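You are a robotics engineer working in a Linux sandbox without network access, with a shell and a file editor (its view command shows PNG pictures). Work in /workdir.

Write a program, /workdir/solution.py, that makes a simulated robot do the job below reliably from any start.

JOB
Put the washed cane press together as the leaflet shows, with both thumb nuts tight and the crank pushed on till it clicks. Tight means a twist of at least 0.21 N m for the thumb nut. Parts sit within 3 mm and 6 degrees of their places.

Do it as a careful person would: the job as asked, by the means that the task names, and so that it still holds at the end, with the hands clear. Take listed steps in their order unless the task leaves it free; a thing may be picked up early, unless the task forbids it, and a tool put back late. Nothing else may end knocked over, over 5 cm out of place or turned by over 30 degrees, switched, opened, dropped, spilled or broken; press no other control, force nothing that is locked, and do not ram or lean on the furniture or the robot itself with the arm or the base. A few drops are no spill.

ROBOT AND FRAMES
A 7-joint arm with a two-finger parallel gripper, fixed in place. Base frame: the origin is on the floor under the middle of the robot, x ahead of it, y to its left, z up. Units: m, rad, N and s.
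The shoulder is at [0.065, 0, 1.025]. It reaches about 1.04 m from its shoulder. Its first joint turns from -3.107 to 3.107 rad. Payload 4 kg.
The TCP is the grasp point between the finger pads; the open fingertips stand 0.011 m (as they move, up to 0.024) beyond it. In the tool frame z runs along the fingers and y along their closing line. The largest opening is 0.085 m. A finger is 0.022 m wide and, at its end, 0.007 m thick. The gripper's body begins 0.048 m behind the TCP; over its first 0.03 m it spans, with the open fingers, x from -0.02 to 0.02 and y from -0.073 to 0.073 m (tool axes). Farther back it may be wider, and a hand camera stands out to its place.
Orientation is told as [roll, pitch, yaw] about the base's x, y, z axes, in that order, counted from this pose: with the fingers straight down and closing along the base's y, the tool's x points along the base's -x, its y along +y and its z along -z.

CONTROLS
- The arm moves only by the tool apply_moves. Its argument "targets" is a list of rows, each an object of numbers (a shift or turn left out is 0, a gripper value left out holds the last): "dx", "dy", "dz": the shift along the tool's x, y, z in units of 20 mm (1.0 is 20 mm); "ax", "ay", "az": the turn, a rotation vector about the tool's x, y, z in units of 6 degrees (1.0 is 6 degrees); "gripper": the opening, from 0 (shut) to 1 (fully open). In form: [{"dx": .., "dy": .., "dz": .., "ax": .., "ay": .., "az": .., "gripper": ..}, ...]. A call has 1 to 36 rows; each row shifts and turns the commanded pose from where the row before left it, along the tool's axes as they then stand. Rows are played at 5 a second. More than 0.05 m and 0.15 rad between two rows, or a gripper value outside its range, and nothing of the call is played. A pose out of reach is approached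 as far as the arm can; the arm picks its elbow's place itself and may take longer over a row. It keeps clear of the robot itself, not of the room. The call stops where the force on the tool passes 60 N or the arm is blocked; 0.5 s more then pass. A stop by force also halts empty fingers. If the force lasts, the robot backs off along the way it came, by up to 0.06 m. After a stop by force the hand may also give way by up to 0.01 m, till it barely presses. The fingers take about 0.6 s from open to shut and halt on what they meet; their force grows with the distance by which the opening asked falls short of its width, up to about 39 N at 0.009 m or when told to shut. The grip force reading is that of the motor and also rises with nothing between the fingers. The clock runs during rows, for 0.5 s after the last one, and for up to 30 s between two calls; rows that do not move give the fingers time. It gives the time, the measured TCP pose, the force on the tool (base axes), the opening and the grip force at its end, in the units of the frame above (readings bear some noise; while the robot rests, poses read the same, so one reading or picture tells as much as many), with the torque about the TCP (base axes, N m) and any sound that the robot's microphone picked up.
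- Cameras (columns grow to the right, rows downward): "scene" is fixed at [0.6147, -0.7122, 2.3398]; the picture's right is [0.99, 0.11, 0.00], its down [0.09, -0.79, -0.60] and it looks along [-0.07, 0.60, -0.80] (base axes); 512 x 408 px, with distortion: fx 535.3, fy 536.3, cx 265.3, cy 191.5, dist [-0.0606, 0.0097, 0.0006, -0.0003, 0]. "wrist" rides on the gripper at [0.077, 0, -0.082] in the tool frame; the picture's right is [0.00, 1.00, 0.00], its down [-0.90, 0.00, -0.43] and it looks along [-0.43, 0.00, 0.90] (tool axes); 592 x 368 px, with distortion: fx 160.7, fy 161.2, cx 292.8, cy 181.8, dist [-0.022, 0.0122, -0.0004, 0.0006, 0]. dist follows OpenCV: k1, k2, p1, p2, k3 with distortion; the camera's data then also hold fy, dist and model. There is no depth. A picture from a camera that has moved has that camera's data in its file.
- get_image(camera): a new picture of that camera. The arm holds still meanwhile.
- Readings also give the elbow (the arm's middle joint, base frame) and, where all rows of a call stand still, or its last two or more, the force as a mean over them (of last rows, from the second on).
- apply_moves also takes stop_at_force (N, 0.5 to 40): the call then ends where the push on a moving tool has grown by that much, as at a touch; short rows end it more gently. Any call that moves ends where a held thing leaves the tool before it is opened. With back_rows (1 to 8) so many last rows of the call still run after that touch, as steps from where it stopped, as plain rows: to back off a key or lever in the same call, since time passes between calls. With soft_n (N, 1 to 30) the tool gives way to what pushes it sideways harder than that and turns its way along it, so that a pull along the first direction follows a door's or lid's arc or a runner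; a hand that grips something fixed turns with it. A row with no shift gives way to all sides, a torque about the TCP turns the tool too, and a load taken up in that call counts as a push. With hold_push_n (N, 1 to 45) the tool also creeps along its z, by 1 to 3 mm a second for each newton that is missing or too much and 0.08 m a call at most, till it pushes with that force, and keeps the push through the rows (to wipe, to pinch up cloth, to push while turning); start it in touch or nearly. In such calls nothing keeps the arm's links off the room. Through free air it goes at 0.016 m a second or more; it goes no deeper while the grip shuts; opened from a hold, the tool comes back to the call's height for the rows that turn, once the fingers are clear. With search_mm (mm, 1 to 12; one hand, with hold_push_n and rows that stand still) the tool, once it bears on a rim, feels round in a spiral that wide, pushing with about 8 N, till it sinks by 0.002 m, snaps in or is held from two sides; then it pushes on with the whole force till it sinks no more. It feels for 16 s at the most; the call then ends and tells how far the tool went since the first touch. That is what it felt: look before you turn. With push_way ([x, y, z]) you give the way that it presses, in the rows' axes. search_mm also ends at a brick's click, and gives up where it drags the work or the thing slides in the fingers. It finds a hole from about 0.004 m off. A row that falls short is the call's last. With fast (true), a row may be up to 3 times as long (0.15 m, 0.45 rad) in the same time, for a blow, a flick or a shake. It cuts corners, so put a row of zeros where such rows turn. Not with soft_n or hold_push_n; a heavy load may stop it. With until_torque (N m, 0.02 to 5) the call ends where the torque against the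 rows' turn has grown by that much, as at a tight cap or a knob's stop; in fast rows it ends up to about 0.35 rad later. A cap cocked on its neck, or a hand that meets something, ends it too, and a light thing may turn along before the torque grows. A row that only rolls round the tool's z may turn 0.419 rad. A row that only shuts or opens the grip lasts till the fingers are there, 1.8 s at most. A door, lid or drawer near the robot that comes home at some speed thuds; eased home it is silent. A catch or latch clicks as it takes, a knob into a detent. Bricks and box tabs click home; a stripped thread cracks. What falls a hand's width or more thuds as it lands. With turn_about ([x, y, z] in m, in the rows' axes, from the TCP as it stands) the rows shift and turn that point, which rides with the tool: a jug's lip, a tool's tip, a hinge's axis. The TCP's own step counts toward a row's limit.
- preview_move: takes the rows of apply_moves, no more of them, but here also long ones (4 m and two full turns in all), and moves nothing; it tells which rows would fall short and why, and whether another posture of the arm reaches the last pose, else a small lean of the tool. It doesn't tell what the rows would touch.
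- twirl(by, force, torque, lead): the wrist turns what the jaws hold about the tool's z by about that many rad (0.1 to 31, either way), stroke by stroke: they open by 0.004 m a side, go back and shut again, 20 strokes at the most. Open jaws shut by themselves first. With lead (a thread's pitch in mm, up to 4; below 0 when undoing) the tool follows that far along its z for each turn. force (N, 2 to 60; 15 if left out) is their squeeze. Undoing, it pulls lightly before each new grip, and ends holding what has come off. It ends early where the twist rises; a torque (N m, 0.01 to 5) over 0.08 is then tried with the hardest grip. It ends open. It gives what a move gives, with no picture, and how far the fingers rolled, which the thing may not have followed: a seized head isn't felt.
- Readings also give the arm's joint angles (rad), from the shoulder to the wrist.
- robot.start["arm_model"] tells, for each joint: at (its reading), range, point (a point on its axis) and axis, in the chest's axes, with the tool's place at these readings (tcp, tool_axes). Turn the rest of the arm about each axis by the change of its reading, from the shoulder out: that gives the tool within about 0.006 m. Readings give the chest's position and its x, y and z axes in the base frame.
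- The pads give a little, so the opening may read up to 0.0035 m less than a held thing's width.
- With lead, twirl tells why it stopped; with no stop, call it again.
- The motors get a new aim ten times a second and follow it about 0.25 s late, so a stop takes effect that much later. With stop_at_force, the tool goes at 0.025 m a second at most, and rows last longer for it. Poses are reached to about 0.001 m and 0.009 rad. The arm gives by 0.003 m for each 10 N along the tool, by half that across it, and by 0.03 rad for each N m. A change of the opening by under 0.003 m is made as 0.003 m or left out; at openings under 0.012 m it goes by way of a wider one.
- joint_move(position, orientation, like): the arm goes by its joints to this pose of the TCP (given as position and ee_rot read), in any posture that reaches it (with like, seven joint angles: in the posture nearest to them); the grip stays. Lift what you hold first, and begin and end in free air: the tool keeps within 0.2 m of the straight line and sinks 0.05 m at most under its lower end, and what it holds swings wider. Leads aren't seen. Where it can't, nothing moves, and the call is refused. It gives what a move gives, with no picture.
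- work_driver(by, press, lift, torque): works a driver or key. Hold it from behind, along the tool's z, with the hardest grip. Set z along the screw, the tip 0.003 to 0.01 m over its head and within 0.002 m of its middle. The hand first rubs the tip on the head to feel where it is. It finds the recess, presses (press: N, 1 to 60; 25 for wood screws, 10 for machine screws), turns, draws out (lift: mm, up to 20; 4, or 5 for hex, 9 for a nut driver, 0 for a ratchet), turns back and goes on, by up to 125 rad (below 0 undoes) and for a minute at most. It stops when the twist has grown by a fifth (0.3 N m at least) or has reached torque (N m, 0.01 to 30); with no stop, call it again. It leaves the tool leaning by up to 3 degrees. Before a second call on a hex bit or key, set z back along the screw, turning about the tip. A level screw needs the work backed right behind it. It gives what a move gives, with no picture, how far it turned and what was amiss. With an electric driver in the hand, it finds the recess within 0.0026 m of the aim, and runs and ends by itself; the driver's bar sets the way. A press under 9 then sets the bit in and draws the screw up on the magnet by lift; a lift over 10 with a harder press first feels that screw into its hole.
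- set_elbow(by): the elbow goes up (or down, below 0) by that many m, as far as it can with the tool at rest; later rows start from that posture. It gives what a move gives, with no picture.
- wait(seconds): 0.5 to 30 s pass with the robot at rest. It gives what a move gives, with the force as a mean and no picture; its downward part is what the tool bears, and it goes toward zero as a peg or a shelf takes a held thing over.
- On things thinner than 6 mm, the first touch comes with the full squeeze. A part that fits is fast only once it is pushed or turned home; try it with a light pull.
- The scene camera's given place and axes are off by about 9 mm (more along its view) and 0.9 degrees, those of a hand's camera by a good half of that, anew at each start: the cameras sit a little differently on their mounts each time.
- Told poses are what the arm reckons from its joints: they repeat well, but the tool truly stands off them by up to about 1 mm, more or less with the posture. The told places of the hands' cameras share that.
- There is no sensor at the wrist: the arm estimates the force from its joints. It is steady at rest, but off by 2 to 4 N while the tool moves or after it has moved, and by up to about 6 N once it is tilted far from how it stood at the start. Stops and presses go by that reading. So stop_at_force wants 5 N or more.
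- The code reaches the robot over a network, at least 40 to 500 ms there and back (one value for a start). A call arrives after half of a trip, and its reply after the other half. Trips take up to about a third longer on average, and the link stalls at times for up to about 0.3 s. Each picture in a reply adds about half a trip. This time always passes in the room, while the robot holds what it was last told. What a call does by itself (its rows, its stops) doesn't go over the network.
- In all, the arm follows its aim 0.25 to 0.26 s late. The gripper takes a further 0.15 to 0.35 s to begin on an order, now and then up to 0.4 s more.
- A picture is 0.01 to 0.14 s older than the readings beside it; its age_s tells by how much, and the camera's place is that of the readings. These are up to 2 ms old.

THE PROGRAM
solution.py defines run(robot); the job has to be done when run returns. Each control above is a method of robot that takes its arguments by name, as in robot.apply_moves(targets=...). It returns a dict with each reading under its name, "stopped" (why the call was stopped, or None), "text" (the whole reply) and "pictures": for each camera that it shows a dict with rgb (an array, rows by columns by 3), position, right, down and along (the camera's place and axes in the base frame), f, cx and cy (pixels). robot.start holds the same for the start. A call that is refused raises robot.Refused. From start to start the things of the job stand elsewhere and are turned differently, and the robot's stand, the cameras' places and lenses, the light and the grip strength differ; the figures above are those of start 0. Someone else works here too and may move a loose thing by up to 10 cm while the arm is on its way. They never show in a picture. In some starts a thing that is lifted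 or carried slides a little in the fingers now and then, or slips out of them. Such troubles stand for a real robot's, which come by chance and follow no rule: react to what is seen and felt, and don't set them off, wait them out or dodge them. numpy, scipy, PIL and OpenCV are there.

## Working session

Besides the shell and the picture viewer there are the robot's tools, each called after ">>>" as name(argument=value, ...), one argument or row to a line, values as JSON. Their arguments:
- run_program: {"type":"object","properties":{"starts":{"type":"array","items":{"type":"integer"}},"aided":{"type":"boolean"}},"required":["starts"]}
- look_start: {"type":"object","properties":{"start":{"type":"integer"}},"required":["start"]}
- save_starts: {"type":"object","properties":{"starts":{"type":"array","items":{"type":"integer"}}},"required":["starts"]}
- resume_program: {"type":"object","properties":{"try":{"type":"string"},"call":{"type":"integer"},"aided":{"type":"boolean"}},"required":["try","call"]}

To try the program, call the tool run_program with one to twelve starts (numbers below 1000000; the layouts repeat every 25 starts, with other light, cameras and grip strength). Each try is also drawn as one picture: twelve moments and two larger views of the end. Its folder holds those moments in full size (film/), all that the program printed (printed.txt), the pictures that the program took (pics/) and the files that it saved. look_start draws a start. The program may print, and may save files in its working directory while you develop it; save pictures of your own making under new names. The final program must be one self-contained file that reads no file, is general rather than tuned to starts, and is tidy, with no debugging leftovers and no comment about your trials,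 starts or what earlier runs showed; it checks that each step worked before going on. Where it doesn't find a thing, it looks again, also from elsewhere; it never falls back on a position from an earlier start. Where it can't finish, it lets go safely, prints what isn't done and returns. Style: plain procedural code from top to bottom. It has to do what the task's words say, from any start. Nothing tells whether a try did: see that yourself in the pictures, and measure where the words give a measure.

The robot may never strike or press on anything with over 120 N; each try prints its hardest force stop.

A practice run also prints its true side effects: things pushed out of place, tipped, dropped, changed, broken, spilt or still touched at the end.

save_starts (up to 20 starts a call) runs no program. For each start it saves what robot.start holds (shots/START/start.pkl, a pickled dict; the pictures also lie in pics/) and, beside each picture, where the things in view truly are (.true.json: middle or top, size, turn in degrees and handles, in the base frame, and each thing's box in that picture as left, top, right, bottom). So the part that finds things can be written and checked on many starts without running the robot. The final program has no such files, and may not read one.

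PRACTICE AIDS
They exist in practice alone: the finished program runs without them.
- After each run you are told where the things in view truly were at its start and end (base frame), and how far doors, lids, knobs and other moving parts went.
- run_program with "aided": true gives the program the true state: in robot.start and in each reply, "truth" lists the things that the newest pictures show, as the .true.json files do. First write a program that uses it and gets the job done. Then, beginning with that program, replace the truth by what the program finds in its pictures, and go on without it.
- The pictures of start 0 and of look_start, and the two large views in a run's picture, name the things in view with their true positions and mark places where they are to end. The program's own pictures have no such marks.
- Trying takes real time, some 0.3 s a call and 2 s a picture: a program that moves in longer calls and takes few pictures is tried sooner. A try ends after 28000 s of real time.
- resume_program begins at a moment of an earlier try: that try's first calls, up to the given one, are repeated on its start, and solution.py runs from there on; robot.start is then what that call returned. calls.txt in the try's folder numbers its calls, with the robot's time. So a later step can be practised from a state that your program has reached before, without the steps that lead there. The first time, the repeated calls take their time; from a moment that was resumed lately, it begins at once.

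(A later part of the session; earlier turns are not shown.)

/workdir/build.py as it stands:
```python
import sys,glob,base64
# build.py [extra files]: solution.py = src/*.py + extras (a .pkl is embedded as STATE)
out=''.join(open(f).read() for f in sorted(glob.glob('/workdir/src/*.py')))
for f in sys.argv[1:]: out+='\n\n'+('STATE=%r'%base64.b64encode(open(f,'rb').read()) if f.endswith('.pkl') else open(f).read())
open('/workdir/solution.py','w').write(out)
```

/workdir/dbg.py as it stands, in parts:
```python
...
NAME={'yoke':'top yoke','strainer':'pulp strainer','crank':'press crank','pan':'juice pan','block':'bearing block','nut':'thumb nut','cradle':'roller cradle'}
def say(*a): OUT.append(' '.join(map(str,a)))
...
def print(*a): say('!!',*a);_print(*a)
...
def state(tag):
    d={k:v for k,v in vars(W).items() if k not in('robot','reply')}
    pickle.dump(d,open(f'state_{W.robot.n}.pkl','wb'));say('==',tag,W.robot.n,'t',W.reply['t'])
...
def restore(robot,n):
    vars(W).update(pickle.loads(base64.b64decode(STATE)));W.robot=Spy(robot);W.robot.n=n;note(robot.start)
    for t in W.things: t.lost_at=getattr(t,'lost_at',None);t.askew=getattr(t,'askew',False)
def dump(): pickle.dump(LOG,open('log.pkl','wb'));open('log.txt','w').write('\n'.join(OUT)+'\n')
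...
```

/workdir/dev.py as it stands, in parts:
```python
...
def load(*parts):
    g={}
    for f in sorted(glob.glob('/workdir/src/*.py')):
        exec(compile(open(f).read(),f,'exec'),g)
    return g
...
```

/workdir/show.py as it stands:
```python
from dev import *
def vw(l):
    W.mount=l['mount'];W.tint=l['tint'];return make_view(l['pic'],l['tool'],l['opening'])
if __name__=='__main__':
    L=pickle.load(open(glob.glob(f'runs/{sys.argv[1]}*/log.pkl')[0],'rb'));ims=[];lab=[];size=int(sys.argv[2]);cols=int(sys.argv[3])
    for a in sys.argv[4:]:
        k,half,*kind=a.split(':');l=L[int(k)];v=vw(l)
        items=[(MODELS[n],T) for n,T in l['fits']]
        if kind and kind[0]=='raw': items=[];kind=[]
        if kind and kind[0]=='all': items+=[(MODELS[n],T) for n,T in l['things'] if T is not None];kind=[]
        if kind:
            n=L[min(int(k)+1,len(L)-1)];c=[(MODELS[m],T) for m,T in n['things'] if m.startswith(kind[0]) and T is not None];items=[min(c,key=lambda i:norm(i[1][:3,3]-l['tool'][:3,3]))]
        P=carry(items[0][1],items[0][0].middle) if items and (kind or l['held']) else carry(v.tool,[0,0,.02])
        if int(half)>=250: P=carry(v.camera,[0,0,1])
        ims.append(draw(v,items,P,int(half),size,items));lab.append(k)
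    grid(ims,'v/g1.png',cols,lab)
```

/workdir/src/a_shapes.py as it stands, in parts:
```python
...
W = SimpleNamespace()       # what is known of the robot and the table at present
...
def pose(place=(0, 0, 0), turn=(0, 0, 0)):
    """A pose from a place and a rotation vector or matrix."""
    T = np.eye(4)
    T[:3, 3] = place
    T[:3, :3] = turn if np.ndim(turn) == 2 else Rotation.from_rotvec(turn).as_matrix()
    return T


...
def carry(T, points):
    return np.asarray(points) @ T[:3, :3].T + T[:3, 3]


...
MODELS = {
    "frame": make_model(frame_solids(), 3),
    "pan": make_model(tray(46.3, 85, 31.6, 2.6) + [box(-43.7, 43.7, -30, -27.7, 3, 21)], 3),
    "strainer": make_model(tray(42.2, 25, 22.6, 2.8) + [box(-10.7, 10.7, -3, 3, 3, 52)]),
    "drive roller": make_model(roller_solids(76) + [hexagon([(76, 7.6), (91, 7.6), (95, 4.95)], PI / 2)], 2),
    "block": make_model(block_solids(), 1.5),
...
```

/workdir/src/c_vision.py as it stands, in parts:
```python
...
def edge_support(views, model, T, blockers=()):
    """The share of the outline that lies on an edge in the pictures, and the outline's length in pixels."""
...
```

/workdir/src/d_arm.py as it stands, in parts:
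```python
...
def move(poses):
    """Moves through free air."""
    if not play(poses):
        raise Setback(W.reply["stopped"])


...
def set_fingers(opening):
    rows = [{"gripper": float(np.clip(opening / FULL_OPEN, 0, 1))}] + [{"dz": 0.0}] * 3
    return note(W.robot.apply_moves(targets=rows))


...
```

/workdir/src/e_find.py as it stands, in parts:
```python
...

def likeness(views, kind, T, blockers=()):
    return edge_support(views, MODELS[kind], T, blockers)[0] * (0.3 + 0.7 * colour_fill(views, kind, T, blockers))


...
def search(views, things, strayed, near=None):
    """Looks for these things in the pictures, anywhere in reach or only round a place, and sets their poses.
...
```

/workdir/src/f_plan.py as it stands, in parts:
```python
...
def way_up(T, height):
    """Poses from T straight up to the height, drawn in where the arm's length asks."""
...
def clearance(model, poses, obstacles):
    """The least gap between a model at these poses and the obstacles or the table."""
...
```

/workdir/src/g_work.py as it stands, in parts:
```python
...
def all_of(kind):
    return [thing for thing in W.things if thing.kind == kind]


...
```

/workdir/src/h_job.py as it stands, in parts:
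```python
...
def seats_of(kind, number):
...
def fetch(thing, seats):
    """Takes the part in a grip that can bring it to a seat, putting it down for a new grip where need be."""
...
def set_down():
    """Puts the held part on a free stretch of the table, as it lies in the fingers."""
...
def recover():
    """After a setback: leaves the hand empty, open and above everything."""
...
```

>>> resume_program(
  try="023_start9",
  call=517,
  aided=true,
)

```text
start 9: the program ran to its end; ended at 1349 s after 67 calls; force stops 0; side effects: none; picture: runs/024_start9/film.png
truly, at the start (base frame, m): juice pan middle [0.329, 0.416, 0.756], turned 116.0 degrees; pulp strainer middle [0.637, 0.454, 0.766], turned -43.0 degrees; drive roller middle [0.608, 0.224, 0.773], turned 109.0 degrees; bearing block middle [0.207, 0.465, 0.758], turned -160.0 degrees; bearing block middle [0.42, 0.109, 0.758], turned 115.0 degrees; pressure roller middle [0.656, 0.306, 0.773], turned 60.0 degrees; top yoke middle [0.119, 0.711, 0.767], turned 130.0 degrees; thumb nut middle [0.32, 0.17, 0.749], turned 73.0 degrees; thumb nut middle [0.516, 0.556, 0.749], turned -157.0 degrees; press crank middle [0.724, 0.053, 0.753], turned 50.0 degrees
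truly, at the end (base frame, m): juice pan middle [0.475, 0.331, 0.768], turned -44.0 degrees; pulp strainer middle [0.436, 0.291, 0.782], turned -45.0 degrees; drive roller middle [0.504, 0.344, 0.855], turned -135.0 degrees; bearing block middle [0.534, 0.315, 0.881], turned 135.0 degrees; pressure roller middle [0.495, 0.354, 0.908], turned 45.0 degrees; top yoke middle [0.496, 0.353, 0.945], turned -45.0 degrees; thumb nut middle [0.436, 0.373, 0.955], turned 64.0 degrees; thumb nut middle [0.554, 0.334, 0.955], turned -178.0 degrees; press crank middle [0.583, 0.265, 0.814], turned 46.0 degrees; roller cradle middle [0.59, 0.238, 0.749], turned -43.0 degrees; leaflet middle [0.932, 0.339, 0.873], turned -41.0 degrees
True
```

```bash
cd /workdir; cat runs/024*/log.txt | cut -c1-250
```

```text
== crank 517 t 1242.5
  shaft roll 25.5
  plan crank ([5.0, 0.0, 0.0], [0.0, 1.0, 0.0], 'lean 18/31', True, '[76.5, 0.0, 115.0][25.5, 0.0, 0.0]')
  close_in[2..3] True err[-0.4, -0.5, -0.9] tilt 90
  held[4] #543 0.56 moved [-0.3, 0.4, -1.0] [-0.0, 0.2, 0.4] open 25.9 err[-0.8, -0.6, 0.1] tilt 90
  held[5] #548 0.60 moved [0.0, -0.1, 0.1] [-0.0, -0.1, -0.0] open 25.9 err[-0.8, -1.4, -0.6] tilt 90
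  frame[5] [-2.2, -0.1, 0.3][-0.0, 0.0, -0.0]
  held[6] #551 0.62 moved [0.1, 0.1, -0.1] [0.0, 0.0, 0.1] open 25.9 err[-0.2, -0.9, -0.2] tilt 90
  frame[6] [-2.0, -0.1, 0.3][-0.0, 0.0, -0.0]
short 0.008310082610479823
  crank[7] 6.7 mm -5.3 deg err[5.5, -2.9, 5.9] tilt 98
  #565 apply_moves {'hold_push_n': 12}  [8.2, -8.0, -0.4] {}
  #566 apply_moves {'hold_push_n': 22}  [11.5, -11.9, 2.0] {'heard': 'snap'}
  crank[8] -0.8 mm -2.8 deg err[-1.3, -0.4, 0.1] tilt 90
  crank[9] -0.9 mm 0.3 deg err[-0.7, -0.7, -0.1] tilt 90
!! True
```

```bash
cd /workdir; cat > t33.py <<'E'
from dev import *
L=pickle.load(open(glob.glob(f'runs/{sys.argv[1]}*/log.pkl')[0],'rb'));last=None
for k,l in enumerate(L):
    for t in l['truth'] or []:
        if sys.argv[2] in t['name']:
            c=(carry(inv(l['frame']),t['centre'])*1e3).round(0) if l['frame'] is not None else None
            if c is not None and (last is None or norm(c-last)>1.5): print(k,l['n'],c,t['yaw'],t['tilt'],'tool',(carry(inv(l['frame']),l['tool'][:3,3])*1e3).round(0));last=c
E
python t33.py 024 cradle; python t33.py 023_start9 cradle; python show.py 024 440 3 7:250:all 8:250:all 9:250:all; tail -22 runs/024*/calls.txt
```

```text
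0 523 [153.  34.   9.] -39.0 0 tool [125.   0. 125.]
7 559 [150. -14.   9.] -43.0 0 tool [105. -22. 164.]
1 6 [147.  31.  12.] -39.0 0 tool [  0. -20. 301.]
6 21 [153.  35.   9.] -39.0 0 tool [ 375. -140.  300.]
563 1312.9 s apply_moves
564 1314.5 s apply_moves
565 1317.4 s apply_moves
566 1320.2 s apply_moves
567 1321.3 s apply_moves
568 1322.5 s apply_moves
569 1324.6 s apply_moves
570 1325.8 s wait
571 1326.1 s get_image
572 1328.6 s apply_moves
573 1329.6 s joint_move
574 1331.4 s apply_moves
575 1333.4 s apply_moves
576 1334.6 s apply_moves
577 1337.7 s apply_moves
578 1340.1 s apply_moves
579 1342.1 s apply_moves
580 1343.5 s apply_moves
581 1344.8 s apply_moves
582 1346.0 s wait
583 1346.3 s get_image
584 1349.0 s apply_moves
```

View /workdir/v/g1.png

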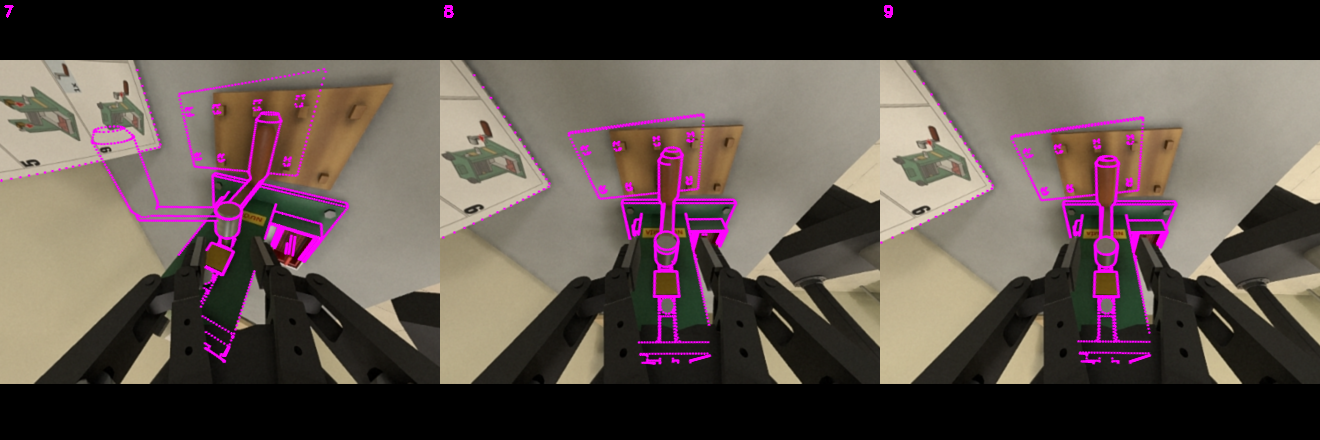

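```bash
cd /workdir; ls runs/023_start11/state* | head -20 | tr '\n' ' '; cat > ex14.py <<'E'
def see_shaft(): return 0.0
def drop_test(kinds,times):
    for kind in kinds:
        thing=[t for t in all_of(kind) if not t.fixed][0]
        say('==',kind,W.robot.n)
        for k in range(times+1):
            try:
                goal=fetch(thing,seats_of(kind,0))
                if k==times: set_down();recover();break
                move(way_up(W.tool,W.table+.28))
                h,W.held=W.held,None;h.pose=None;h.lost_at=carry(W.tool@W.in_hand,MODELS[kind].middle)
                set_fingers(W.grip.opening);W.robot.wait(seconds=2)
                r=W.robot.get_image(camera='scene')
                for t in r['truth']:
                    if t['name']==NAME.get(kind,kind): say('!! dropped',kind,((t['centre']-h.lost_at)*1e3).round()[:2],'z',round((t['centre'][2]-W.table)*1e3),'tilt',t['tilt'])
                state('drop')
            except (Setback,W.robot.Refused) as e:
                print('FAILED',kind,e);recover();break
def run(robot):
  try:
    restore(robot,N)
    drop_test(('strainer','nut','yoke','crank','block','pan','pressure roller'),3)
  finally: dump()
E
echo "N=33" >> ex14.py; python build.py runs/023_start11/state_33.pkl dbg.py ex14.py
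```

```text
runs/023_start11/state_114.pkl runs/023_start11/state_153.pkl runs/023_start11/state_188.pkl runs/023_start11/state_227.pkl runs/023_start11/state_263.pkl runs/023_start11/state_301.pkl runs/023_start11/state_34.pkl runs/023_start11/state_342.pkl runs/023_start11/state_380.pkl runs/023_start11/state_426.pkl runs/023_start11/state_77.pkl Traceback (most recent call last):
  File "/workdir/build.py", line 4, in <module>
    for f in sys.argv[1:]: out+='\n\n'+('STATE=%r'%base64.b64encode(open(f,'rb').read()) if f.endswith('.pkl') else open(f).read())
                                                                    ~~~~^^^^^^^^
FileNotFoundError: [Errno 2] No such file or directory: 'runs/023_start11/state_33.pkl'
```

>>> resume_program(
  try="023_start11",
  call=33,
  aided=true,
)

```text
start 11: the program ran to its end; ended at 316 s after 107 calls; force stops 5, the hardest at 84 N; side effects: none; picture: runs/025_start11/film.png
truly, at the start (base frame, m): juice pan middle [0.305, 0.249, 0.756], turned -152.0 degrees; pulp strainer middle [0.418, 0.389, 0.766], turned 46.0 degrees; drive roller middle [0.569, 0.116, 0.773], turned 69.0 degrees; bearing block middle [0.153, 0.508, 0.758], turned 97.0 degrees; bearing block middle [0.368, 0.126, 0.758], turned -84.0 degrees; pressure roller middle [0.658, 0.148, 0.773], turned 20.0 degrees; top yoke middle [0.208, 0.672, 0.767], turned -74.0 degrees; thumb nut middle [0.352, 0.441, 0.749], turned 85.0 degrees; thumb nut middle [0.46, 0.555, 0.749], turned 102.0 degrees; press crank middle [0.788, -0.012, 0.753], turned 37.0 degrees
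truly, at the end (base frame, m): juice pan middle [0.305, 0.249, 0.756], turned -152.0 degrees; pulp strainer middle [0.418, 0.389, 0.766], turned 46.0 degrees; drive roller middle [0.569, 0.116, 0.773], turned 69.0 degrees; bearing block middle [0.153, 0.508, 0.758], turned 97.0 degrees; bearing block middle [0.368, 0.126, 0.758], turned -84.0 degrees; pressure roller middle [0.658, 0.148, 0.773], turned 20.0 degrees; top yoke middle [0.208, 0.672, 0.767], turned -74.0 degrees; thumb nut middle [0.352, 0.441, 0.749], turned 85.0 degrees; thumb nut middle [0.46, 0.555, 0.749], turned 102.0 degrees; press crank middle [0.794, -0.01, 0.753], turned 36.0 degrees; roller cradle middle [0.612, 0.139, 0.749], turned -78.0 degrees; leaflet middle [0.885, 0.246, 0.873], turned -43.0 degrees
Setback: the fingers met something over the crank
Setback: stopped in row 6: the force on the tool passed its limit at 69 N (the readings are from after the stop); the commanded pose is now the measured one
Setback: stopped in row 6: the force on the tool passed its limit at 84 N (the readings are from after the stop); the commanded pose is now the measured one
Setback: stopped in row 6: the force on the tool passed its limit at 80 N (the readings are from after the stop); the commanded pose is now the measured one
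Setback: stopped in row 6: the force on the tool passed its limit at 79 N (the readings are from after the stop); the commanded pose is now the measured one
Setback: stopped in row 6: the force on the tool passed its limit at 82 N (the readings are from after the stop); the commanded pose is now the measured one
False
```

```bash
cd /workdir; python rep.py 025 | grep -v "^== drop" | cut -c1-150
```

```text
## 025_start11
== crank 517 t 82.5
  moved[2] cradle err[-82.0, 101.8, -0.3] tilt 0
  search [3 4] True [crank 0.3 cradle 0.3]
  search [5 6 7 8 9 10 11] False [crank 0.37 cradle 0.3]
  search [12 13 14 15 16 17 18] False [cradle 0.3]
  close_in[2..18] False err[-5.8, 11.1, -0.8] tilt 90
  plan crank None
  plan crank ([7.0, 0.0, 0.0], [0.0, 1.0, 0.0], 'lean 0/0', False, '[245.4, -196.9, 12.8][0.1, -0.0, 75.0]')
  close_in[19..19] False err[3.0, 11.6, -0.3] tilt 90
  plan crank None
  plan crank ([7.0, 0.0, 0.0], [0.0, 1.0, 0.0], 'lean 0/0', False, '[245.4, -196.9, 12.8][0.1, -0.0, 75.0]')
  close_in[20..21] True err[2.7, 10.6, 1.5] tilt 90
  #604 apply_moves {'stop_at_force': 10} stopped in row 8: the force on the tool changed by as much as was aske [-2.4, 0.5, 1.9] {}
!! Setback: the fingers met something over the crank
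  #608 apply_moves {} stopped in row 6: the force on the tool passed its limit at 69 N (the  [-3.5, -0.9, 5.0] {'stops so far': '1, the hardest at 69 
!! Setback: stopped in row 6: the force on the tool passed its limit at 69 N (the readings are from after the stop); the commanded pose is now the mea
  #612 apply_moves {} stopped in row 6: the force on the tool passed its limit at 84 N (the  [-2.3, -1.1, 4.9] {'stops so far': '2, the hardest at 84 
!! Setback: stopped in row 6: the force on the tool passed its limit at 84 N (the readings are from after the stop); the commanded pose is now the mea
  #615 apply_moves {} stopped in row 6: the force on the tool passed its limit at 80 N (the  [-2.2, -1.7, 4.5] {'stops so far': '3, the hardest at 84 
!! Setback: stopped in row 6: the force on the tool passed its limit at 80 N (the readings are from after the stop); the commanded pose is now the mea
  #618 apply_moves {} stopped in row 6: the force on the tool passed its limit at 79 N (the  [0.2, -1.2, 4.4] {'stops so far': '4, the hardest at 84 N
!! Setback: stopped in row 6: the force on the tool passed its limit at 79 N (the readings are from after the stop); the commanded pose is now the mea
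  #622 apply_moves {} stopped in row 6: the force on the tool passed its limit at 82 N (the  [1.5, 1.4, 4.1] {'stops so far': '5, the hardest at 84 N'
!! Setback: stopped in row 6: the force on the tool passed its limit at 82 N (the readings are from after the stop); the commanded pose is now the mea
!! False
```

```bash
cd /workdir; sed -i 's/^N=33/N=34/' ex14.py; python build.py runs/023_start11/state_34.pkl dbg.py ex14.py && echo built
```

```text
built
```

>>> resume_program(
  try="023_start11",
  call=34,
  aided=true,
)

```text
start 11: the program ran to its end; ended at 1649 s after 868 calls; force stops 0; side effects: mill crank on the floor; mill yoke was dropped, not set down; mill idler was dropped, not set down; mill crank was dropped, not set down; mill block2 was dropped, not set down; mill pan was dropped, not set down; picture: runs/026_start11/film.png
truly, at the start (base frame, m): juice pan middle [0.305, 0.249, 0.756], turned -152.0 degrees; pulp strainer middle [0.418, 0.389, 0.766], turned 46.0 degrees; drive roller middle [0.569, 0.116, 0.773], turned 69.0 degrees; bearing block middle [0.153, 0.508, 0.758], turned 97.0 degrees; bearing block middle [0.368, 0.126, 0.758], turned -84.0 degrees; pressure roller middle [0.658, 0.148, 0.773], turned 20.0 degrees; top yoke middle [0.208, 0.672, 0.767], turned -74.0 degrees; thumb nut middle [0.352, 0.441, 0.749], turned 85.0 degrees; thumb nut middle [0.46, 0.555, 0.749], turned 102.0 degrees; press crank middle [0.788, -0.012, 0.753], turned 37.0 degrees
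truly, at the end (base frame, m): juice pan middle [0.451, 0.522, 0.756], turned -119.0 degrees; pulp strainer middle [0.231, 0.42, 0.766], turned 61.0 degrees; drive roller middle [0.563, 0.124, 0.773], turned 1.0 degrees; bearing block middle [0.139, 0.508, 0.759], turned 99.0 degrees; bearing block middle [0.158, 0.48, 0.751], turned 10.0 degrees; pressure roller middle [0.656, 0.142, 0.773], turned -178.0 degrees; top yoke middle [0.042, 0.645, 0.767], turned -68.0 degrees; thumb nut middle [0.352, 0.441, 0.749], turned 85.0 degrees; yoke rest middle [0.294, 0.569, 0.752], turned -45.0 degrees
FAILED nut the nut isn't to be seen
FAILED yoke the fingers did not close on the yoke as meant
FAILED crank the crank isn't to be seen
FAILED block there is no grip on the block as it lies
FAILED pressure roller the pressure roller isn't to be seen
```

```bash
cd /workdir; python rep.py 026 | grep -v "^== drop" | cut -c1-150
```

```text
## 026_start11
== strainer 34
  #53 apply_moves {}  [0.3, 0.0, -1.7] {'heard': 'thud'}
!! dropped strainer [0. 0.] z 26 tilt 0
  search [3 4] True [strain 0.61]
  #84 apply_moves {}  [-0.5, 1.1, -1.3] {'heard': 'thud'}
!! dropped strainer [ 0. -2.] z 26 tilt 0
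  search [8 9] True [strain 0.6]
  #117 apply_moves {}  [-1.6, 0.6, -1.7] {'heard': 'thud'}
!! dropped strainer [ 1. -0.] z 26 tilt 0
  search [13 14] True [strain 0.6]
== nut 165
  #183 apply_moves {}  [-1.3, 1.4, -0.5] {'heard': 'thud'}
!! dropped nut [-93. -95.] z 9 tilt 0
!! dropped nut [ 1. -0.] z 9 tilt 0
  search [24 25] True [nut 0.76]
  #214 apply_moves {}  [-0.7, 0.0, 0.4] {'heard': 'thud'}
!! dropped nut [-93. -95.] z 9 tilt 0
!! dropped nut [441. -17.] z 9 tilt 180
  search [29 30] True [nut 0.3]
  search [31 32 33 34 35 36 37] False [nut 0.3]
  search [38 39 40 41 42 43 44] False [nut 0.3]
!! FAILED nut the nut isn't to be seen
== yoke 270
  #290 apply_moves {}  [-0.2, 0.7, -0.2] {'heard': 'thud'}
!! dropped yoke [ 0. -0.] z 27 tilt 0
  search [48 49] True [yoke 0.71]
  #321 apply_moves {}  [-1.5, 0.7, -0.8] {'heard': 'thud'}
!! dropped yoke [-18.   3.] z 26 tilt 29
  search [53 54] True [yoke 0.7]
  #353 apply_moves {}  [-0.7, -1.2, -0.6] {'heard': 'thud'}
!! dropped yoke [-141.   -1.] z 27 tilt 180
  search [58 59] True [yoke 0.51]
  close_in[60..61] True err[-0.5, -0.6, 4.4] tilt 180
!! FAILED yoke the fingers did not close on the yoke as meant
== crank 380
  #400 apply_moves {}  [-0.7, -0.1, 0.0] {'heard': 'thud'}
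!! dropped crank [-91.  33.] z 13 tilt 90
  search [65 66] True [crank 0.71]
  #433 apply_moves {}  [-0.1, 2.0, -0.6] {'heard': 'thud'}
!! dropped crank [-115.  -78.] z 10 tilt 90
  search [70 71] True [crank 0.65]
  held[74] #461 0.53 WIDE [-1.1, 1.2, 2.6] [5.0, -0.1, -0.1] open 26.0 err[-0.3, -0.6, 0.2] tilt 91
  #463 apply_moves {}  [-1.1, 0.7, -0.4] {'heard': 'thud, thud, thud'}
!! dropped crank [-550. -742.] z -727 tilt 90
  search [75 76] True [crank 0.3]
  search [77 78 79 80 81 82 83] False [crank 0.3]
  search [84 85 86 87 88 89 90] False [crank 0.3]
!! FAILED crank the crank isn't to be seen
== block 519
  #537 apply_moves {}  [-1.1, 0.0, -0.6] {'heard': 'thud'}
!! dropped block [-240.  371.] z 18 tilt 0
!! dropped block [-24.  18.] z 11 tilt 90
  search [94 95] True [block 0.47]
  plan block None
  plan block ([0.0, 0.0, 18.0], [0.0, 1.0, 0.0], 'lean 0/0', False, '[-203.9, 74.8, 11.4][58.0, 75.8, -58.0]')
  plan block None
  plan block ([0.0, 0.0, 18.0], [0.0, 1.0, 0.0], 'lean 48/42', False, '[-142.2, -56.0, -0.1][0.0, -0.0, -14.9]')
  #639 apply_moves {}  [-0.4, 1.0, -0.6] {'heard': 'thud'}
!! dropped block [-237.  129.] z 18 tilt 0
!! dropped block [28. 18.] z 14 tilt 90
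  search [111 112] True [block 0.54]
  #670 apply_moves {}  [-0.9, 0.5, -2.2] {'heard': 'thud'}
!! dropped block [-279.  111.] z 19 tilt 29
!! dropped block [-260.   83.] z 11 tilt 90
  search [116 117] True [block 0.3]
  search [118 119 120 121 122 123 124] False [block 0.64]
  plan block None
  plan block None
!! FAILED block there is no grip on the block as it lies
== pan 705
  #721 apply_moves {}  [0.1, 0.0, -0.6] {'heard': 'thud'}
!! dropped pan [-1.  3.] z 16 tilt 0
  search [128 129] True [pan 0.63]
  #753 apply_moves {}  [-0.9, 0.0, 0.3] {'heard': 'thud'}
!! dropped pan [0. 3.] z 16 tilt 0
  search [133 134] True [pan* 0.58]
  #783 apply_moves {}  [-0.2, -0.5, -0.7] {'heard': 'thud'}
!! dropped pan [-0.  3.] z 16 tilt 0
  search [138 139] True [pan 0.58]
== pressure roller 833
  #851 apply_moves {}  [-0.5, 0.0, -0.8] {'heard': 'thud'}
!! dropped pressure roller [-1. -7.] z 33 tilt 90
  search [149 150] True [pressu 0.3]
  search [151 152 153 154 155 156 157] False [pressu 0.3]
  search [158 159 160 161 162 163 164] False [pressu 0.3]
!! FAILED pressure roller the pressure roller isn't to be seen
```

```bash
cd /workdir; ls runs/026_start11/state* | tail -30 | tr '\n' ' ' | sed 's/runs.026_start11.//g'; cat > t34.py <<'E'
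from dev import *
from show import vw
import dev
vars(W).update(pickle.load(open('runs/026_start11/state_853.pkl','rb')))
L=pickle.load(open('runs/026_start11/log.pkl','rb'))
views=[vw(L[k]) for k in (149,150)]
G=dev._g
old=G['likeness']
def lk(v,kind,T,b=()):
    r=old(v,kind,T,b);print(round(r,2),round(edge_support(v,MODELS[kind],T,b)[0],2),carry(T,MODELS[kind].middle).round(3),round(clearance(MODELS[kind],[T],b),4));return r
G['likeness']=lk
t=all_of('pressure roller')[0]
search(views,[t],True,t.lost_at)
print(all_of('cradle')[0].pose.round(3),[t for t in L[149]['truth'] if 'cradle' in t['name']])
E
python t34.py
```

```text
state_119.pkl state_185.pkl state_216.pkl state_292.pkl state_323.pkl state_355.pkl state_402.pkl state_435.pkl state_465.pkl state_539.pkl state_55.pkl state_641.pkl state_672.pkl state_723.pkl state_755.pkl state_785.pkl state_853.pkl state_86.pkl 0.63 0.64 [0.655 0.142 0.766] -0.011
0.64 0.65 [0.655 0.142 0.77 ] -0.008
0.3 0.32 [0.654 0.171 0.764] -0.0086
0.28 0.31 [0.654 0.171 0.77 ] -0.0039
0.41 0.43 [0.655 0.131 0.764] -0.0124
0.21 0.27 [0.656 0.114 0.771] -0.0068
0.19 0.26 [0.635 0.145 0.764] -0.0119
0.2 0.26 [0.638 0.145 0.773] -0.0053
[[-0.196 -0.981  0.     0.611]
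 [ 0.981 -0.196  0.     0.14 ]
 [ 0.     0.     1.     0.74 ]
 [ 0.     0.     0.     1.   ]] [{'name': 'roller cradle', 'centre': [0.609, 0.139, 0.749], 'size': [0.1, 0.17, 0.018], 'yaw': -88.0, 'tilt': 0, 'foot_top_z': [0.74, 0.758]}]
```

```bash
cd /workdir && ls && wc -l src/* && cat build.py dbg.py rep.py
```

```text
a.txt
b.txt
base0.py
build.py
cal.pkl
cal2.pkl
cal3.pkl
data.py
dbg.py
dev.py
ex1.py
ex10.py
ex11.py
ex12.py
ex13.py
ex14.py
ex2.py
ex3.py
ex4.py
ex5.py
ex6.py
ex7.py
ex8.py
ex9.py
fitframe.py
fitlib.py
fitparts.py
fitshape.py
frames_scene.pkl
mont.py
parts.py
pics
rep.py
runs
shots
show.py
solution.py
src
src_v1
src_v2
start0
t1.py
t10.py
t11.py
t12.py
t13.py
t14.py
t15.py
t16.py
t17.py
t18.py
t19.py
t2.py
t20.py
t21.py
t22.py
t23.py
t24.py
t25.py
t26.py
t27.py
t28.py
t29.py
t3.py
t30.py
t31.py
t32.py
t33.py
t34.py
t4.py
t5.py
t6.py
t7.py
t8.py
t9.py
v
view.py
  185 src/a_shapes.py
   40 src/b_hand.py
  214 src/c_vision.py
  143 src/d_arm.py
  168 src/e_find.py
  198 src/f_plan.py
  316 src/g_work.py
  251 src/h_job.py
 1515 total
import sys,glob,base64
# build.py [extra files]: solution.py = src/*.py + extras (a .pkl is embedded as STATE)
out=''.join(open(f).read() for f in sorted(glob.glob('/workdir/src/*.py')))
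for f in sys.argv[1:]: out+='\n\n'+('STATE=%r'%base64.b64encode(open(f,'rb').read()) if f.endswith('.pkl') else open(f).read())
open('/workdir/solution.py','w').write(out)
import pickle,copy,base64
np.set_printoptions(suppress=True)
LOG=[];OUT=[]
NAME={'yoke':'top yoke','strainer':'pulp strainer','crank':'press crank','pan':'juice pan','block':'bearing block','nut':'thumb nut','cradle':'roller cradle'}
def say(*a): OUT.append(' '.join(map(str,a)))
_print=print
def print(*a): say('!!',*a);_print(*a)
class Spy:
    def __init__(s,r): s.r=r;s.start=r.start;s.Refused=r.Refused;s.n=0;s.truth=None;s.loud=False
    def __getattr__(s,name):
        def call(**k):
            s.n+=1
            try: r=getattr(s.r,name)(**k)
            except s.Refused as e:
                s.n-=1;say('!! refused',name,e,np.round(W.reply['joint angles'],2),np.round(k.get('like',0),2));raise
            if name=='get_image':
                s.pic=r['pictures'][k['camera']];s.truth=r.get('truth')
            if r['stopped'] or name in('twirl',) or 'heard' in r or 'hold_push_n' in k or s.loud:
                say('  #%d'%s.n,name,{a:b for a,b in k.items() if a not in('targets','like','push_way','position','orientation')},(r['stopped'] or '')[:70],r['force'],{a:b for a,b in r.items() if a not in s.start and a not in('truth','mean force') and not a.startswith(('joints allow','stopped in'))})
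            return r
        return call
def wrap(name):
    def deco(f):
        old=globals()[name];globals()[name]=lambda *a,**k:f(old,*a,**k)
    return deco
@wrap('look')
def _(old):
    v=old();v.k=len(LOG)
    LOG.append(dict(n=W.robot.n,pic=W.robot.pic,tool=W.tool,opening=W.opening,truth=W.robot.truth,fits=[],mount=W.mount,tint=W.tint,frame=getattr(W,'frame',None),
        things=[(t.kind,t.pose) for t in W.things if t is not W.held],held=(W.held.kind,W.in_hand) if W.held else None))
    return v
def f6(T): return str((T[:3,3]*1e3).round(1).tolist())+str(np.degrees(turn_of(T)).round(1).tolist())
def err(kind,T):
    ts=[t for t in W.robot.truth or [] if t['name']==NAME.get(kind,kind)]
    if not ts or T is None: return '-'
    c=carry(T,MODELS[kind].middle);t=min(ts,key=lambda t:norm(t['centre']-c))
    return 'err%s tilt %s'%(((c-t['centre'])@W.frame[:3,:3]*1e3).round(1).tolist(),t['tilt'])
@wrap('see_held')
def _(old,view,*a):
    before=W.in_hand;g=W.gripped;r=old(view,*a);LOG[view.k]['fits'].append((W.held.kind,view.tool@W.in_hand));m=MODELS[W.held.kind].middle
    say('  held[%d] #%d %.2f %s'%(view.k,W.robot.n,r,'moved' if g is W.gripped else 'WIDE'),((carry(W.in_hand,m)-carry(before,m))*1e3).round(1).tolist(),np.degrees(turn_of(W.in_hand@inv(before))).round(1).tolist(),'open %.1f'%(W.opening*1e3),err(W.held.kind,view.tool@W.in_hand));return r
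@wrap('see_frame')
def _(old,view):
    r=old(view);LOG[view.k]['fits'].append(('frame',r))
    if apart(r,W.frame)[0]>.0015: say('  frame[%d]'%view.k,f6(inv(W.frame)@r))
    return r
@wrap('plan_move')
def _(old,thing,goals):
    r=old(thing,goals)
    say('  plan',thing.kind,None if r is None else ((r[0].point*1e3).round().tolist(),r[0].closing.round(1).tolist(),'lean %.0f/%.0f'%(np.degrees(lean_of(thing.pose@r[0].pose)),np.degrees(lean_of(r[1].pose@r[0].pose))),r[1].seat,f6(inv(W.frame)@r[1].pose)));return r
@wrap('see_shaft')
def _(old):
    r=old();say('  shaft roll %.1f'%np.degrees(r));return r
@wrap('search')
def _(old,views,things,strayed,near=None):
    old(views,things,strayed,near);say('  search',[getattr(v,'k',None) for v in views],near is not None,[(t.kind[:6]+'*'*t.askew,float(round(t.score,2))) for t in things])
@wrap('close_in')
def _(old,thing,grip):
    k=len(LOG);r=old(thing,grip);say('  close_in[%d..%d]'%(k,len(LOG)-1),r,err(thing.kind,thing.pose));return r
@wrap('has_moved')
def _(old,view,thing):
    r=old(view,thing)
    if r: say('  moved[%d]'%view.k,thing.kind,err(thing.kind,thing.pose))
    return r
@wrap('put')
def _(old,goal):
    r=old(goal);say('  put',f6(inv(r)@W.tool@W.in_hand));return r
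@wrap('shows_seated')
def _(old,views,thing,target):
    r=old(views,thing,target)
    if thing.pose is None: say('  seated[%d]'%views[-1].k,r,'0.0 none');return r
    for v in views: LOG[v.k]['fits'].append((thing.kind,thing.pose))
    say('  seated[%d]'%views[-1].k,r,'%.2f'%edge_support(views,MODELS[thing.kind],thing.pose,solid_things(thing))[0],f6(inv(target)@thing.pose),err(thing.kind,thing.pose));return r
@wrap('see_crank')
def _(old,thing):
    r=old(thing)
    if r is None: say('  crank[%d] none'%(len(LOG)-1));return r
    LOG[-1]['fits'].append((thing.kind,thing.pose));say('  crank[%d] %.1f mm %.1f deg'%(len(LOG)-1,r[0]*1e3,np.degrees(r[1])),err(thing.kind,thing.pose));return r
@wrap('do_step')
def _(old,kind,number):
    state(kind);return old(kind,number)
def state(tag):
    d={k:v for k,v in vars(W).items() if k not in('robot','reply')}
    pickle.dump(d,open(f'state_{W.robot.n}.pkl','wb'));say('==',tag,W.robot.n,'t',W.reply['t'])
def tell(name):
    for t in W.robot.truth or []:
        if name in t['name']: say('  TRUTH',t['name'],(carry(inv(W.frame),t['centre'])*1e3).round(1),round(t['yaw']-np.degrees(turn_of(W.frame)[2])),t['tilt'],t['foot_top_z'])
def restore(robot,n):
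    vars(W).update(pickle.loads(base64.b64decode(STATE)));W.robot=Spy(robot);W.robot.n=n;note(robot.start)
    for t in W.things: t.lost_at=getattr(t,'lost_at',None);t.askew=getattr(t,'askew',False)
def dump(): pickle.dump(LOG,open('log.pkl','wb'));open('log.txt','w').write('\n'.join(OUT)+'\n')
@wrap('run')
def _(old,robot):
    try:
        old(Spy(robot));state('end')
    finally: dump()
import sys,glob,re
import numpy as np
# exceptions-only view of the logs of a run
for f in sorted(glob.glob(f'/workdir/runs/{sys.argv[1]}*/log.txt')):
    print('##',f.split('/')[-2]);step='';shown=False
    for l in open(f):
        l=l.rstrip();bad=False
        if l.startswith('=='): step=l;shown=False;bad=l.startswith('== end');l='' if bad else l
        m=re.search(r'err\[(.*?)\]',l)
        if m and np.abs(eval('['+m[1]+']')).max()>2.2: bad=True
        if l.startswith('!!') or 'WIDE' in l or l.startswith('  moved') or l.startswith('  crank') or 'thud' in l or 'crack' in l: bad=True
        if l.startswith('  search'):
            sc=[float(x) for x in re.findall(r', (0\.\d+)\)',l)];bad=step!='' or min(sc[:10])<.45
            l=re.sub(r"[(),']",'',l)
        if l.startswith('  plan') and ('None' in l or 'False' in l): bad=True
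        if l.startswith(('  close_in','  seated')) and 'False' in l: bad=True
        if l.startswith('  held') and float(l.split()[2])<.42: bad=True
        if l.startswith('  seated') and float(l.split()[2])<.38: bad=True
        if l.startswith('  #'):
            if 'twirl' in l: bad=False if ('torque asked' in l or '}  [' in l) else True
            elif "'stop_at_force': 6" in l: bad=False
            elif step.startswith('== crank') and ("'snap'" in l or "'hold_push_n': 1}" in l): bad=False
            else: bad=True
        if bad:
            if not shown and step: print(step);shown=True
            if l: print(l[:200])
```

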